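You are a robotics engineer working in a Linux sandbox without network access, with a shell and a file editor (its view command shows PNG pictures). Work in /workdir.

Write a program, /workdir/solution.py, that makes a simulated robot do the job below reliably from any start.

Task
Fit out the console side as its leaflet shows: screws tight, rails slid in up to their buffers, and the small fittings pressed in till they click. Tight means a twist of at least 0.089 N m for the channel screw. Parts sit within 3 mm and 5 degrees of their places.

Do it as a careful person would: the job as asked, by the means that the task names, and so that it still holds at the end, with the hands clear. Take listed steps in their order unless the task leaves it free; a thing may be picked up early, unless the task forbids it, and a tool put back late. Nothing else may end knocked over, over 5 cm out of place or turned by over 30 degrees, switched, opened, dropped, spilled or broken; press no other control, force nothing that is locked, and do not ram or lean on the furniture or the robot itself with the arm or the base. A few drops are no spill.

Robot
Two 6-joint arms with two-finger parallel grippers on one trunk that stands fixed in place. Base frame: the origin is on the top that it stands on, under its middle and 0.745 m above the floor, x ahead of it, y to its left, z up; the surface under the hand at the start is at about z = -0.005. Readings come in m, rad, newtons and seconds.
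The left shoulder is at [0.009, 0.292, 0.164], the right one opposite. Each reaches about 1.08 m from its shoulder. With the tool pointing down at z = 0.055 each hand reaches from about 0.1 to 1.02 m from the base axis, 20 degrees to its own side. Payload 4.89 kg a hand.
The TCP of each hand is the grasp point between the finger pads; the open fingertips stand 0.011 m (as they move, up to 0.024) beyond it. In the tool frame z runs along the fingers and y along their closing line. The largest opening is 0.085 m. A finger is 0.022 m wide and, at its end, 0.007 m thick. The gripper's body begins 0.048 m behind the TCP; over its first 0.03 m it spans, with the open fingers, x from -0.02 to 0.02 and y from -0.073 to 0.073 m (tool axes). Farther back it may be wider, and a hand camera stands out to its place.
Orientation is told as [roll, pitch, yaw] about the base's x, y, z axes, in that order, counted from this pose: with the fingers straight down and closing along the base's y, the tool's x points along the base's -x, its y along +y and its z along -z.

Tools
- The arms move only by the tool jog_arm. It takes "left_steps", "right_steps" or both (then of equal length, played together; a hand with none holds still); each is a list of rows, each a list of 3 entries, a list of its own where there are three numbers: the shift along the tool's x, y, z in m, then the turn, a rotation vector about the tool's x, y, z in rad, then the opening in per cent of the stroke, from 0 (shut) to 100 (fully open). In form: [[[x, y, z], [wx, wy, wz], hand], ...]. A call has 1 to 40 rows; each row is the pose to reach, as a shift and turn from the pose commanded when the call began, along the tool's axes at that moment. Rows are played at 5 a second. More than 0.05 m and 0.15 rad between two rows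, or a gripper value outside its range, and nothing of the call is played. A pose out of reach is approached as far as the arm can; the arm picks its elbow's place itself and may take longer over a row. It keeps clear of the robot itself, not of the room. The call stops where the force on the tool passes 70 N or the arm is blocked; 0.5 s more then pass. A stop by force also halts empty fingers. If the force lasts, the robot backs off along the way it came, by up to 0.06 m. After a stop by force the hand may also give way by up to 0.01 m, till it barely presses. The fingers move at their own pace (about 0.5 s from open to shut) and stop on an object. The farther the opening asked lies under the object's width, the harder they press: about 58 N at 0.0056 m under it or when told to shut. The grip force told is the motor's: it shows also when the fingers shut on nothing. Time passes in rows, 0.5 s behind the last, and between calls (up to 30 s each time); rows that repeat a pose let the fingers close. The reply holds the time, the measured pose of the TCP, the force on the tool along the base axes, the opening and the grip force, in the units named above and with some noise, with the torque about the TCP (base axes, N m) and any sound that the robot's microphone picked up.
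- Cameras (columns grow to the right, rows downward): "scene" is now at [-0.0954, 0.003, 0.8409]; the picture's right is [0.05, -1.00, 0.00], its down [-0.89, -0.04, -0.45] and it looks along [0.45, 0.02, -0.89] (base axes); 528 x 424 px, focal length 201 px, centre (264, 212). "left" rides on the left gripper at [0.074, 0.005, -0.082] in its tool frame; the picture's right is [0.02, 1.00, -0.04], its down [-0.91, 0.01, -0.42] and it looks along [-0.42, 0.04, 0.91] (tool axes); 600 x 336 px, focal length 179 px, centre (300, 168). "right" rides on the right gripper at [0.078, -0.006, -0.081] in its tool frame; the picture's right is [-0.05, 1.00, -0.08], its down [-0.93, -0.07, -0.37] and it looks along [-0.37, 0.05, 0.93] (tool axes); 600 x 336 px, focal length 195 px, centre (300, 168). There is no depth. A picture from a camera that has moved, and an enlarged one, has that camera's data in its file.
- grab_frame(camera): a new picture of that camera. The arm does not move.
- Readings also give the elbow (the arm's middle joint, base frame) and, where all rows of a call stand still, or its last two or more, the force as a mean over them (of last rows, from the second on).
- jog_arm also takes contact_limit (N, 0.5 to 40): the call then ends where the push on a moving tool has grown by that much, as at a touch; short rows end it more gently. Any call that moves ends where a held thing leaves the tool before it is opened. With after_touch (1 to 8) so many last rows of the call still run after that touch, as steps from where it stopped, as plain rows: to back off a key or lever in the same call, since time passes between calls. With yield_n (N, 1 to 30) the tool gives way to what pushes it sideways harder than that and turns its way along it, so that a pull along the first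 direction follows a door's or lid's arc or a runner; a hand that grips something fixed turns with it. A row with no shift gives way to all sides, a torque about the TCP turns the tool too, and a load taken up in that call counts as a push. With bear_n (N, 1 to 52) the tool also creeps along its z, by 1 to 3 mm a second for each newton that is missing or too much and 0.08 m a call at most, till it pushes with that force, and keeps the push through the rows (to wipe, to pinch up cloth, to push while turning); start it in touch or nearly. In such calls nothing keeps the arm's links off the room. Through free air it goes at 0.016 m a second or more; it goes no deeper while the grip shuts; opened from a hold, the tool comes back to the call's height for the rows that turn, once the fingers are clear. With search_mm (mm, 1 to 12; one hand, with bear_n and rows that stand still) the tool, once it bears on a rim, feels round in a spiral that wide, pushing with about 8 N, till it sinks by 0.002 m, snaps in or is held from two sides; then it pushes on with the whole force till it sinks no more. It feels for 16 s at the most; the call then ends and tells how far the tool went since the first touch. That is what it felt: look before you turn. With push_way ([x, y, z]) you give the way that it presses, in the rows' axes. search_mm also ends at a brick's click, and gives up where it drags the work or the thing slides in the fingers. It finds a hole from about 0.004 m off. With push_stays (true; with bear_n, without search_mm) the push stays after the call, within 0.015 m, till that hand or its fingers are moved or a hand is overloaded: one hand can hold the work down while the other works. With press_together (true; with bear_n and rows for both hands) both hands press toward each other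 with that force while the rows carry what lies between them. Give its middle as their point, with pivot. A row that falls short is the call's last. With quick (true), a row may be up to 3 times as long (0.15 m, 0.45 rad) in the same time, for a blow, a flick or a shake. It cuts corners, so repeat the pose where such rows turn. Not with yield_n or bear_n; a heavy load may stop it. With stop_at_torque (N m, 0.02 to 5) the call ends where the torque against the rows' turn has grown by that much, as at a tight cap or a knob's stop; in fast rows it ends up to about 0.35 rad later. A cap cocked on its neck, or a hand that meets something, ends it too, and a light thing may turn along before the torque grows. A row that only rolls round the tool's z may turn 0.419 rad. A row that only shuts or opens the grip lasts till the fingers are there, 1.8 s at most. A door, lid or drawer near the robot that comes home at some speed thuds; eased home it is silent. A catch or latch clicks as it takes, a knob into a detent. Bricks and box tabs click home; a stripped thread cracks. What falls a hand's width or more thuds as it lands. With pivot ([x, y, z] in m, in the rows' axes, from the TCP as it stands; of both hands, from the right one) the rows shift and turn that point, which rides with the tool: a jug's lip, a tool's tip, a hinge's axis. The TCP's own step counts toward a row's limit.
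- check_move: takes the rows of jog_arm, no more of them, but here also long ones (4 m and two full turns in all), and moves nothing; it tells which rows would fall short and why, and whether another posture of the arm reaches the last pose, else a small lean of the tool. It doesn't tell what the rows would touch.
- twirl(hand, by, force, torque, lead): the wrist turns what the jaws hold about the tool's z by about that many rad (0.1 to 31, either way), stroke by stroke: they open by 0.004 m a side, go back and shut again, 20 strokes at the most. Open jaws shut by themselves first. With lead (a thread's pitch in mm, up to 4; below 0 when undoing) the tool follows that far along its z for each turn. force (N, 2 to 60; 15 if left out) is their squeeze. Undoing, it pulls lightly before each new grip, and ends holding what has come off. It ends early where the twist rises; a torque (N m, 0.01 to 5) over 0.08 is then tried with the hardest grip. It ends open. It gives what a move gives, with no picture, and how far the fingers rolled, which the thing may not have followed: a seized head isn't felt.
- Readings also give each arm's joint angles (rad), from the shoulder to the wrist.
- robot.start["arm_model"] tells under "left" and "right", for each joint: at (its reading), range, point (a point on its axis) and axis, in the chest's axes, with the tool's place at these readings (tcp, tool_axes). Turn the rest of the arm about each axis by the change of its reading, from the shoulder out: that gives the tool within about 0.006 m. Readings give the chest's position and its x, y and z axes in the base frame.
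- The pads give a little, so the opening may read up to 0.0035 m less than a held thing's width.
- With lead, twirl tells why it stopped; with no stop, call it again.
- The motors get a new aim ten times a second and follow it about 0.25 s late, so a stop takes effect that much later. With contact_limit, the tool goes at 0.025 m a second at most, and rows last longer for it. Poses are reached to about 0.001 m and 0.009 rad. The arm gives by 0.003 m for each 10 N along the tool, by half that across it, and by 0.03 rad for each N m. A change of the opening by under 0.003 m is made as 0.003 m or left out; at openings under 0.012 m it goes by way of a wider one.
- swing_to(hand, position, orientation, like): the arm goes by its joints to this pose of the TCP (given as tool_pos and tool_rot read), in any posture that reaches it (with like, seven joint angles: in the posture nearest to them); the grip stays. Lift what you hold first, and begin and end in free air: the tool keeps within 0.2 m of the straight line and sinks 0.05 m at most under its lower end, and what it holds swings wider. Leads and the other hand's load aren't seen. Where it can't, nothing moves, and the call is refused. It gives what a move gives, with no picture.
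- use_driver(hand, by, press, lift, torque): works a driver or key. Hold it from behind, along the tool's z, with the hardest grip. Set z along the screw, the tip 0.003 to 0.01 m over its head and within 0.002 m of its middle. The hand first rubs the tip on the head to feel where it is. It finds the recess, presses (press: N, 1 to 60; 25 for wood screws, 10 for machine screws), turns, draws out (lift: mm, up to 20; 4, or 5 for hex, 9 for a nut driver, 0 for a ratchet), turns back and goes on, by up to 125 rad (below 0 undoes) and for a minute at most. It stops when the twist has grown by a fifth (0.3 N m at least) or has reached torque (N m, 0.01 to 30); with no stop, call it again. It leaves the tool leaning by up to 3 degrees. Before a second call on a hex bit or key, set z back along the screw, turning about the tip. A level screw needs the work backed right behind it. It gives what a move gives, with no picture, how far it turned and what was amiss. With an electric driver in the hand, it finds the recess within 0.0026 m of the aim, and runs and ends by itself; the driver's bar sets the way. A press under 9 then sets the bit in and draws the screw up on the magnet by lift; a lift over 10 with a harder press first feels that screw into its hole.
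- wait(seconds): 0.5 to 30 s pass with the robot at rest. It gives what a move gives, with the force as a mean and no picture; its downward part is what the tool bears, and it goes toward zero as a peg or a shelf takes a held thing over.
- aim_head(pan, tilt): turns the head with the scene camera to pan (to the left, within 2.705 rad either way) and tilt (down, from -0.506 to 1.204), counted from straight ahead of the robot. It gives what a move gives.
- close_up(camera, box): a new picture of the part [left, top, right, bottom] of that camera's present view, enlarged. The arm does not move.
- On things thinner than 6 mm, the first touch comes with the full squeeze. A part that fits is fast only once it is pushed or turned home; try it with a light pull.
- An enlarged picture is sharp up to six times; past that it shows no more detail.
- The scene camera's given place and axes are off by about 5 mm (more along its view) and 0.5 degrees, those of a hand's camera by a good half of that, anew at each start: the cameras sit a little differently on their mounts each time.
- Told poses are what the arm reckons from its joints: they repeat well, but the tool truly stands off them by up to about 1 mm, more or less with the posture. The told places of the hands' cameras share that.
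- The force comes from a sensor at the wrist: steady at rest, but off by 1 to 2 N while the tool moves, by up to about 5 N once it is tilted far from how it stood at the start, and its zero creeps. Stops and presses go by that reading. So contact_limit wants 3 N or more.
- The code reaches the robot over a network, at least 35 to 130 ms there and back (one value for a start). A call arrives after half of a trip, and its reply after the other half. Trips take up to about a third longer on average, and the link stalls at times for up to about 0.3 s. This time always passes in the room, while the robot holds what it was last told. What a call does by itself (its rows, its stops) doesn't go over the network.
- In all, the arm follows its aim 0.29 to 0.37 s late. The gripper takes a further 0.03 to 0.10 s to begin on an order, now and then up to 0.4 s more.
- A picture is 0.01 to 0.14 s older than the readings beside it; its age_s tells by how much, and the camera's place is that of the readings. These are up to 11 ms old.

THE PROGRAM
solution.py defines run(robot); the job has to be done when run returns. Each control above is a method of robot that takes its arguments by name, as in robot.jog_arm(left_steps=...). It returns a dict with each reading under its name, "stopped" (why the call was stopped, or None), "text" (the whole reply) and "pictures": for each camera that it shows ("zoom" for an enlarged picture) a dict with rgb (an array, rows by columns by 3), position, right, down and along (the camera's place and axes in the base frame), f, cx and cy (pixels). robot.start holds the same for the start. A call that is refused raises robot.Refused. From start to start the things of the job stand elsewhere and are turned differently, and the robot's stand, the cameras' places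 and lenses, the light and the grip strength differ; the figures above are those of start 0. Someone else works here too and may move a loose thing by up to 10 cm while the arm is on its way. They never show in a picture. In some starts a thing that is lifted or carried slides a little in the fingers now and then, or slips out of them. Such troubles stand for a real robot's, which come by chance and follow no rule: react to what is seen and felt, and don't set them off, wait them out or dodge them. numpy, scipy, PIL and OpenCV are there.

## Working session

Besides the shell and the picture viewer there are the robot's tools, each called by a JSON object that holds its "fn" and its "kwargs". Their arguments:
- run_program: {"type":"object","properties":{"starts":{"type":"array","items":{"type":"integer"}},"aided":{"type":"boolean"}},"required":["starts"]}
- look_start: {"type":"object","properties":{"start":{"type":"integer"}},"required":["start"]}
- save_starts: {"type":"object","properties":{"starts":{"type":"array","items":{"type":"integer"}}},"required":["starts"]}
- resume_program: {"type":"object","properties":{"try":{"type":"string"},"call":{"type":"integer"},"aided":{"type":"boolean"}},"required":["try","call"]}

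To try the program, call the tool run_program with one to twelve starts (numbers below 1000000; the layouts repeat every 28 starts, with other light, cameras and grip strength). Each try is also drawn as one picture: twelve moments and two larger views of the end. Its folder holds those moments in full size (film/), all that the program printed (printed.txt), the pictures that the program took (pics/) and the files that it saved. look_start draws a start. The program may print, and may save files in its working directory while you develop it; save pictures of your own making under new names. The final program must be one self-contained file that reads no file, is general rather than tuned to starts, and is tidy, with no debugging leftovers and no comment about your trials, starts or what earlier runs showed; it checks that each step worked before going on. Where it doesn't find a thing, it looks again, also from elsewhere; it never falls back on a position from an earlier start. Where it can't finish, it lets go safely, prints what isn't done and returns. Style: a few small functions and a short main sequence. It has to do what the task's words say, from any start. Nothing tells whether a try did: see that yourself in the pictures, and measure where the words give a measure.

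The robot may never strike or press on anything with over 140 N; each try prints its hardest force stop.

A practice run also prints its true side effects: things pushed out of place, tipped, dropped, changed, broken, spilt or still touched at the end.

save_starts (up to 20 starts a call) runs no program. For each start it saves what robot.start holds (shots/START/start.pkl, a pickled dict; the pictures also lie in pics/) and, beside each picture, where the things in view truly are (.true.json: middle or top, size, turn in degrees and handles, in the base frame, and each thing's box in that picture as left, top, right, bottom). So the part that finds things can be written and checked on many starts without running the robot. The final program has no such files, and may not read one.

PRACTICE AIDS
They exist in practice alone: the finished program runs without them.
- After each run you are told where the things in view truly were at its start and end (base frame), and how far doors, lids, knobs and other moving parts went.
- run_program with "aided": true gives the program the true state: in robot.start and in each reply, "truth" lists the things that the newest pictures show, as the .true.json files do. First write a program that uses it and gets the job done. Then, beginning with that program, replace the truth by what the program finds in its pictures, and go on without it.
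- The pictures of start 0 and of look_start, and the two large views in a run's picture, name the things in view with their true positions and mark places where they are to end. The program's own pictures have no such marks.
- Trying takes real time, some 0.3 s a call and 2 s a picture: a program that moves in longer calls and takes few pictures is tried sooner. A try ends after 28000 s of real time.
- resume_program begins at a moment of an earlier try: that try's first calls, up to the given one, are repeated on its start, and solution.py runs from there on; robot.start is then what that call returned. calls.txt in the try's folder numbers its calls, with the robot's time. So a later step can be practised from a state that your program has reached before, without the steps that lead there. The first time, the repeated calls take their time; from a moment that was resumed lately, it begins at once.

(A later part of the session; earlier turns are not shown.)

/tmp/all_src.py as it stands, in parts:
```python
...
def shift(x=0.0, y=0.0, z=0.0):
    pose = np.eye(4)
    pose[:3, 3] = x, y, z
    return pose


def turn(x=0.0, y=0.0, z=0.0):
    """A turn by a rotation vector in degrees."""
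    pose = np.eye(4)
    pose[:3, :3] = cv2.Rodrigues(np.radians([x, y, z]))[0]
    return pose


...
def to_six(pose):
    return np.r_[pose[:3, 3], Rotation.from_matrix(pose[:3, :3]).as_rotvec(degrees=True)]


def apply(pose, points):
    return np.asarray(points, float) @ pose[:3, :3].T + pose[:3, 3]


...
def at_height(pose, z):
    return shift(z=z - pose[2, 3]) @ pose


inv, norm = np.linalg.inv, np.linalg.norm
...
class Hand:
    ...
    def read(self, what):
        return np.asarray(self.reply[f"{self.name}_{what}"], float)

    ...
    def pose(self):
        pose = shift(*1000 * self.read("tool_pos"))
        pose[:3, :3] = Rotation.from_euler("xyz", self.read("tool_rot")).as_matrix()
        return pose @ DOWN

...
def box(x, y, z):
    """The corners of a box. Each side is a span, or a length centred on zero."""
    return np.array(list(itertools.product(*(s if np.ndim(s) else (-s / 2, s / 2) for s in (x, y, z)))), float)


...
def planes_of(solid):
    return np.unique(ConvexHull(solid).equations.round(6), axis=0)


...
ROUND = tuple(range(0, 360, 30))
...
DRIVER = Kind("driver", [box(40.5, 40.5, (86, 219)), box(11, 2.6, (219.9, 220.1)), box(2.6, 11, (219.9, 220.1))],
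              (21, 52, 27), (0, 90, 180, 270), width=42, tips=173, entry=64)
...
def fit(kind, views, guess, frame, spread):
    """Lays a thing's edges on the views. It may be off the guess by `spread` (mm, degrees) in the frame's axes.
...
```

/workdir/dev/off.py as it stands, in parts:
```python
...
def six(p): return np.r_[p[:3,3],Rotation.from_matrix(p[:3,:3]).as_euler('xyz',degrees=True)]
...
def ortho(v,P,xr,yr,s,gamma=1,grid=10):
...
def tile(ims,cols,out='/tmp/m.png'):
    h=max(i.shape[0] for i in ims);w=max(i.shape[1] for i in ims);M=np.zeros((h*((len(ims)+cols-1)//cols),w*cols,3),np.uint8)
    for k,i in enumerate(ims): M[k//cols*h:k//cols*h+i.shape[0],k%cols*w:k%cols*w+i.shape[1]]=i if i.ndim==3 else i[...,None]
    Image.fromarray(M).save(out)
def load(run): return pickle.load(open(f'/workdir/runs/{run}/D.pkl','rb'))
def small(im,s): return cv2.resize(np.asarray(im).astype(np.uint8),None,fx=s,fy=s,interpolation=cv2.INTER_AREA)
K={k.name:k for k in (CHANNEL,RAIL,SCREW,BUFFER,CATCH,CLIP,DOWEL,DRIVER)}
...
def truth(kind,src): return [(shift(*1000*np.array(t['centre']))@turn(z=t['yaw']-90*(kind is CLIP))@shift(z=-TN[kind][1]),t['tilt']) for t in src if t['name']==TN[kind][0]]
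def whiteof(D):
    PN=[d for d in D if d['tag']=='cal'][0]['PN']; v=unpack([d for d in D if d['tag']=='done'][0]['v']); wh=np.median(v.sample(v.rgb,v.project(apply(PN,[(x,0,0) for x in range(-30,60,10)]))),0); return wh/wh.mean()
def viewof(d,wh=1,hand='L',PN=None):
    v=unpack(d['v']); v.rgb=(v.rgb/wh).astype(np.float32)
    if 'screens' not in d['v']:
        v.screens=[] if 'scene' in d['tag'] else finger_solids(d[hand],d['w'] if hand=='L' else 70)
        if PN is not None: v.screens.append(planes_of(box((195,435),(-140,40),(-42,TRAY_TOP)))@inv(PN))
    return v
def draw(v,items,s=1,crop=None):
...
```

View /tmp/m.png

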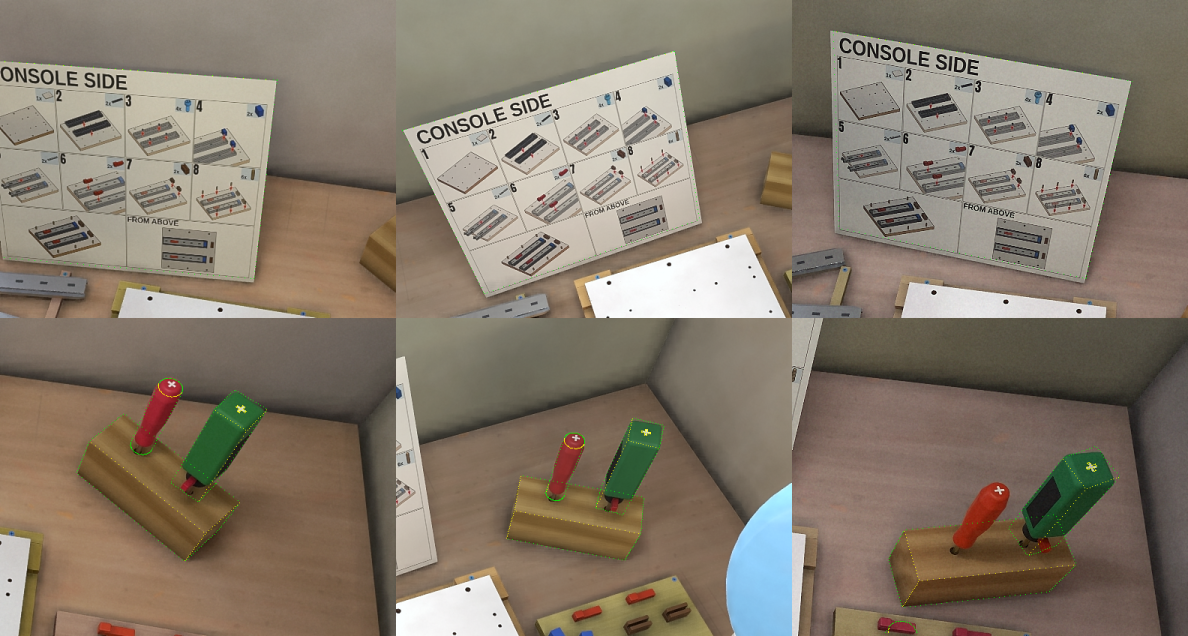

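```bash
cd /workdir && cat > /tmp/a.py <<'E'
exec(open('/workdir/dev/off.py').read())
ims={}; rng=np.random.default_rng(1); R={}
for r in ('024_start1','024_start12','024_start4'):
    D=load(r); wh=whiteof(D); PN=[d for d in D if d['tag']=='cal'][0]['PN']
    for d in D:
        if d['tag'] not in('pre','held','done'): continue
        k=K[d['kind']]; v=viewof(d,wh,PN=PN); v.screens.append(planes_of(box(300,240,(-18,0)))@inv(PN)); rd=k.turns==ROUND
        if d['tag']=='pre': P=d['P']; sp=(3,3,0,0,0,0 if rd else 3); G=P@shift(*rng.normal(0,1.2,2))
        if d['tag']=='held': P=d['L']@d['H']; sp=(4,.5,4,0,6,0); G=P
        if d['tag']=='done': P=d['S']; sp=(1,1,5,0,0,0); G=P
        Q,q=fit(k,[v],G,P@shift(*k.middle),sp); e=to_six(inv(P)@Q)
        R.setdefault((d['tag'],k.name),[]).append('%.2f[%s]'%(q,' '.join('%.1f'%x for x in e[{'pre':[0,1],'held':[0,1,2,4],'done':[0,1,2]}[d['tag']]])))
        if d['tag']=='held' and r=='024_start12': ims.setdefault(k.name,small(draw(v,[(k,Q)]),.5))
for k in sorted(R): print(*k,' '.join(R[k]))
tile(list(ims.values()),4)
E
python3 /tmp/a.py
```

```text
done buffer 0.68[-0.4 -0.4 0.6] 0.68[-0.5 -0.5 0.8] 0.06[-1.5 -4.0 -4.2] 0.71[-0.5 -0.2 0.7]
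done catch 0.45[2.0 3.0 -4.0] 0.57[3.6 1.3 -4.1] 0.71[1.8 3.9 0.2] 0.77[2.5 0.1 -4.5]
done channel 0.24[-0.6 0.4 -0.3] 0.24[-0.4 -0.0 -0.5] 0.23[-0.3 0.6 -0.8] 0.22[-0.0 0.5 -1.3] 0.22[-0.4 0.6 -0.6] 0.27[-1.1 0.3 -0.4]
done clip 0.67[1.6 0.3 -2.1] 0.74[3.5 -1.2 4.8] 0.60[2.0 0.2 -4.2] 0.66[2.3 0.3 -3.0]
done dowel 0.70[-0.3 0.7 -0.6] 0.64[-1.0 0.4 6.9] 0.65[-0.8 -0.0 6.7] 0.46[-1.0 2.0 -9.2] 0.66[-0.8 0.2 6.1] 0.48[-1.5 -0.2 1.4] 0.62[-0.5 -0.1 -0.1] 0.58[-0.4 0.1 -1.8] 0.75[-0.5 -0.2 0.1] 0.62[-0.8 0.1 -0.6] 0.64[-0.7 0.1 6.2]
done rail 0.24[-2.4 0.6 -27.1] 0.17[0.4 0.1 -11.6]
done screw 0.20[-1.4 -0.1 1.6] 0.17[-1.4 -0.1 1.7] 0.18[-1.2 -0.1 2.3] 0.18[-1.2 0.3 1.3] 0.21[-1.7 0.5 3.0] 0.21[-1.3 0.5 2.3] 0.21[-1.7 0.6 1.1] 0.22[-1.5 0.4 1.9] 0.20[-1.6 0.6 2.9] 0.21[-1.4 0.1 3.0] 0.22[-1.4 -0.3 2.8] 0.23[-1.6 0.1 1.4]
held buffer 0.57[0.7 0.1 -1.3 3.1] 0.54[1.1 -0.1 -1.3 2.7] 0.06[4.1 -0.7 3.9 -29.0] 0.56[0.4 -0.2 -2.3 2.9]
held catch 0.64[1.6 -0.2 -2.2 1.0] 0.62[2.0 0.1 -1.9 1.3] 0.61[1.3 -0.0 -3.5 1.4] 0.67[2.7 0.4 -2.7 1.2]
held channel 0.27[-0.9 0.2 -0.4 -0.6] 0.28[-0.3 0.1 -5.4 -3.0] 0.25[-0.4 0.4 -5.7 -3.6] 0.26[-2.0 0.0 -6.0 -2.8] 0.27[-0.2 0.4 -0.8 0.1] 0.29[-0.2 0.5 -6.0 -2.6]
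held clip 0.64[1.5 -0.4 -1.3 1.3] 0.67[2.1 -0.1 -1.0 1.1] 0.58[2.0 0.4 -3.2 1.6] 0.57[2.6 0.3 -2.4 1.1]
held dowel 0.59[1.3 -0.3 -5.5 8.6] 0.62[4.4 -0.4 -5.4 2.6] 0.63[2.3 -0.1 -4.4 6.6] 0.72[5.2 -0.1 -6.0 2.2] 0.59[2.5 -0.4 -5.5 8.8] 0.61[2.7 0.9 -4.4 1.1] 0.56[2.9 0.6 -4.4 1.8] 0.28[0.7 0.4 -0.8 -0.8] 0.43[0.2 0.4 -3.7 7.8] 0.46[-1.5 0.6 1.4 8.8] 0.41[-9.9 -0.2 3.5 9.8]
held rail 0.41[-0.5 -0.3 -0.0 -0.3] 0.43[-0.1 -0.1 0.1 -0.3] 0.36[-0.2 0.1 -0.7 0.2] 0.38[-0.2 0.3 -1.0 -0.4]
held screw 0.30[-1.7 -0.3 3.7 -3.2] 0.31[-2.9 -0.4 5.0 -2.9] 0.31[-2.3 -0.0 3.8 -2.4] 0.32[-2.1 -0.1 3.6 -2.3] 0.31[-6.3 0.3 9.4 -1.4] 0.28[-5.0 0.3 7.5 -2.1] 0.18[-0.8 0.0 1.3 -3.7] 0.26[-3.2 0.1 4.8 -7.2] 0.30[-5.5 0.2 9.1 -2.4] 0.28[-5.6 0.2 8.4 0.6] 0.20[-6.3 -0.2 10.5 -2.4] 0.32[-3.5 0.1 6.2 -3.9]
pre buffer 0.94[0.6 0.3] 0.94[0.7 0.5] 0.89[-0.5 0.4] 0.91[-0.5 0.2]
pre catch 0.71[0.1 -0.1] 0.71[0.1 0.0] 0.54[-0.1 0.2] 0.62[0.5 0.5]
pre channel 0.29[-0.1 0.8] 0.27[0.5 0.7] 0.21[-0.9 0.6] 0.23[-1.6 0.4] 0.26[-0.8 0.1] 0.28[-0.8 -0.1]
pre clip 0.71[0.3 -0.5] 0.71[0.4 0.4] 0.57[-0.6 0.3] 0.57[-0.3 0.3]
pre dowel 0.26[0.4 0.0] 0.25[0.2 0.3] 0.28[0.2 0.6] 0.27[0.3 -0.5] 0.26[0.8 -0.1] 0.29[-0.5 0.7] 0.27[-0.4 0.4] 0.31[-0.3 0.3] 0.31[-0.3 0.3] 0.34[-0.3 0.4] 0.26[-0.5 0.2]
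pre rail 0.49[-0.5 -0.0] 0.50[-0.3 0.4] 0.40[-1.0 -0.0] 0.43[-0.3 0.1]
pre screw 0.35[0.4 -0.5] 0.32[0.5 -0.5] 0.33[-0.1 0.4] 0.32[0.3 0.3] 0.42[-0.7 0.1] 0.41[-0.8 0.1] 0.39[-0.9 0.8] 0.48[-0.5 0.7] 0.39[-0.2 -0.1] 0.38[-0.3 -0.2] 0.39[-0.2 0.5] 0.37[-0.4 0.6]
```

View /tmp/m.png

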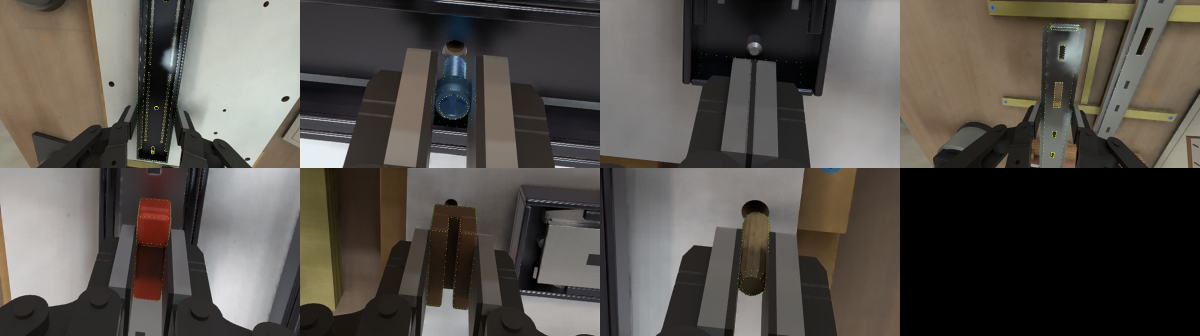

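```bash
cd /workdir && grep -h -i -E "twist|torque|click" runs/020_start0/printed.txt runs/021_start0/printed.txt | cut -c1-420 | head -12; cat runs/024_start*/printed.txt | cut -c1-200 | head -60; python3 -c "
import pickle;d=pickle.load(open('shots/0/start.pkl','rb'));print(list(d))"
```

```text
heard: click | turned: 0.0 | stopped: the twist has grown
heard: click | turned: 0.0 | stopped: the twist has grown
heard: click | turned: 0.0 | stopped: the twist has grown
heard: click | turned: 0.0 | stopped: the twist has grown
heard: click [-0.16  0.3   0.07] [-1.  -0.8 12.9] [-0.53  0.22  6.   -0.11  0.23 -0.11]
panel [306.59  71.19  32.6  -91.17] [-0.3  -0.29 -0.49 -0.04]
SLID channel 137 [-1.9 -0.4  4.8] 3
channel 0.0 0.2
screw -1.6 -1.4 -1.3 1.8 s-1.4
(-50, -30, -70) the left camera cannot get a view
driver 15.4 15.5 15.4 15.7 1.4419803249860508
buffer 5.2 snap35 5.1 snap35
TROUBLE rail 323 the left arm does not get to its aim  [-296.  -44.   29.] 37.6
 lies [-276.  -43.  -31.    0.    0.   -1.] 6
TROUBLE rail 341 the left arm does not get to its aim left hand out of reach, approached as fa [-295.  -45.   31.] 37.6
 lies [-276.  -44.  -31.    0.    0.   -1.] 6
 lies [-273.  -46.  -18.    0.    0.    0.] 6
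TROUBLE rail 344 no grasp  [-295.  -45.   80.] 60.400000000000006
TROUBLE rail 344 no grasp  [-295.  -45.   80.] 60.400000000000006
rail 
BAD catch 366 [ 1.   2.8 -6.1  0.   0.  -0.8] 11
BAD catch 387 [ 2.2  1.8 -6.1  0.   0.   0.2] 10
catch -2.8 -2.9
BAD clip 408 [-1.   0.9  1.4  0.   0.  -0.8] 0
BAD clip 430 [ 2.1 -1.3  7.4  0.   0.   0.2] 0
clip 6.8 6.6
BAD dowel 472 [ 0.   0.4  4.4  0.   0.  -0.8] 2
BAD dowel 493 [ 0.  -0.3  4.4  0.   0.   1.2] 3
BAD dowel 514 [-11.7   2.9   0.4   0.    0.   83.2] 89
BAD dowel 535 [-0.6  0.4  3.4  0.   0.   0.2] 4
TROUBLE dowel 535 no grasp  [   1. -107.   74.] 18.4
dowel 7.1 snap35 9.4 9.9 11.0 9.6
panel [246.16 -89.46  32.84 -77.16] [ 0.36 -0.4   0.05  0.26]
SLID channel 89 [0.4 0.1 4. ] 3
SLID channel 113 [ 1.2 -0.5  5.1] 3
channel -0.5 -0.2
screw -0.1 -0.7 -0.3 2.5 s-0.5
driver 16.4 16.3 16.5 16.6 1.3705538708907112
BAD buffer 277 [136.   57.5 -27.8   0.    0.   14.2] 0
buffer unseen -1.3 2.3 snap35
BAD rail 323 [ 6.9 -0.2 -0.3  0.   0.   0.2] 0
rail 
BAD catch 371 [0.3 3.5 3.7 0.  0.  0.2] 0
catch 4.0 s4.4 1.0 snap20
clip 8.3 s1.8 snap35 7.5 s1.6 snap35
BAD dowel 579 [ 1.5  0.2  4.2  0.   0.  40.2] 5
dowel 6.9 snap35 8.7 snap35 10.6 snap35 9.4 snap35 9.2 snap35 10.4
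panel [292.22  75.34  33.06 -86.74] [-0.08  0.34 -0.1  -0.01]
SLID channel 129 [-2.4  0.3  5.4] 3
channel -0.4 0.3
screw -0.4 0.0 -0.2 2.5 s-1.2
Traceback (most recent call last):
  File "solution.py", line 508, in run
    try: body(robot,L,R,rec,D)
         ~~~~^^^^^^^^^^^^^^^^^
  File "solution.py", line 624, in body
    t=[t for t in robot.now if 'electric' in t['name']][0]
      ~~~~~~~~~~~~~~~~~~~~~~~~~~~~~~~~~~~~~~~~~~~~~~~~~^^^
IndexError: list index out of range
['stopped', 'text', 'time', 'left_tool_pos', 'left_tool_rot', 'left_contact_force', 'left_ft_torque', 'left_gripper_width', 'left_finger_force', 'left_joint angles', 'left_elbow', 'right_tool_pos', 'right_tool_rot', 'right_contact_force', 'right_ft_torque', 'right_gripper_width', 'right_finger_force', 'right_joint angles', 'right_elbow', 'chest position', 'chest axes', 'head pan, tilt', 'pictures', 'arm_model']
```

```bash
cd /workdir && cat > /tmp/a.py <<'E'
exec(open('/workdir/dev/off.py').read())
ims=[];o=[]
for r in ('024_start1','024_start12'):
    D=load(r); wh=whiteof(D); PN=[d for d in D if d['tag']=='cal'][0]['PN']
    d=[d for d in D if d['tag']=='bit'][1]; v=viewof(d,wh); ims.append(small(v.rgb,.7))
    T=d['R']@shift(z=195); e=v.pose[:3,3]-T[:3,3]; F=shift(*T[:3,3])@turn(z=np.degrees(np.arctan2(e[1],e[0]))+90)@turn(x=90)
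    o.append(ortho(v,F,(-20,20),(-10,55),7,gamma=.7)); print(e,six(d['L']),apply(inv(PN),d['L'][:3,3]))
    d=[d for d in D if d['tag']=='drvz'][0]; v=viewof(d,wh,'R'); P=truth(DRIVER,d['T'])[0][0]; P=at_height(P,PN[2,3]-36)
    Q,q=fit(DRIVER,[v],P,P,(4,4,0,0,0,8)); print(q,to_six(inv(P)@Q)); Q2,q=fit(DRIVER,[v],Q,Q@shift(z=200),(1,1,3,2,2,2)); print(q,to_six(inv(P@shift(z=200))@Q2@shift(z=200)));ims.append(small(draw(v,[(DRIVER,Q)]),.7))
A=np.vstack([np.hstack(ims[:2]),np.hstack(ims[2:])]); B=np.hstack(o); Image.fromarray(np.hstack([A[:B.shape[0]],B])).save('/tmp/m.png')
E
python3 /tmp/a.py
```

```text
[ 72.23 306.99 111.19] [ 292.    242.9   197.1  -179.89   50.02   70.28] [-171.38  -18.08  164.5 ]
0.3074223830186841 [ 0.51 -0.89  0.    0.    0.   -0.55]
0.40809023150247953 [ 0.33  0.89 -1.21  3.46  0.54  0.02]
[-157.23  262.84  116.13] [123.1   54.9  171.1  180.    37.93 129.98] [-168.11  -87.89  138.26]
0.31128520990468694 [-0.49 -0.66  0.    0.    0.   -0.73]
0.40269503400462575 [-0.62  1.09 -1.36  3.22  0.41 -0.15]
```

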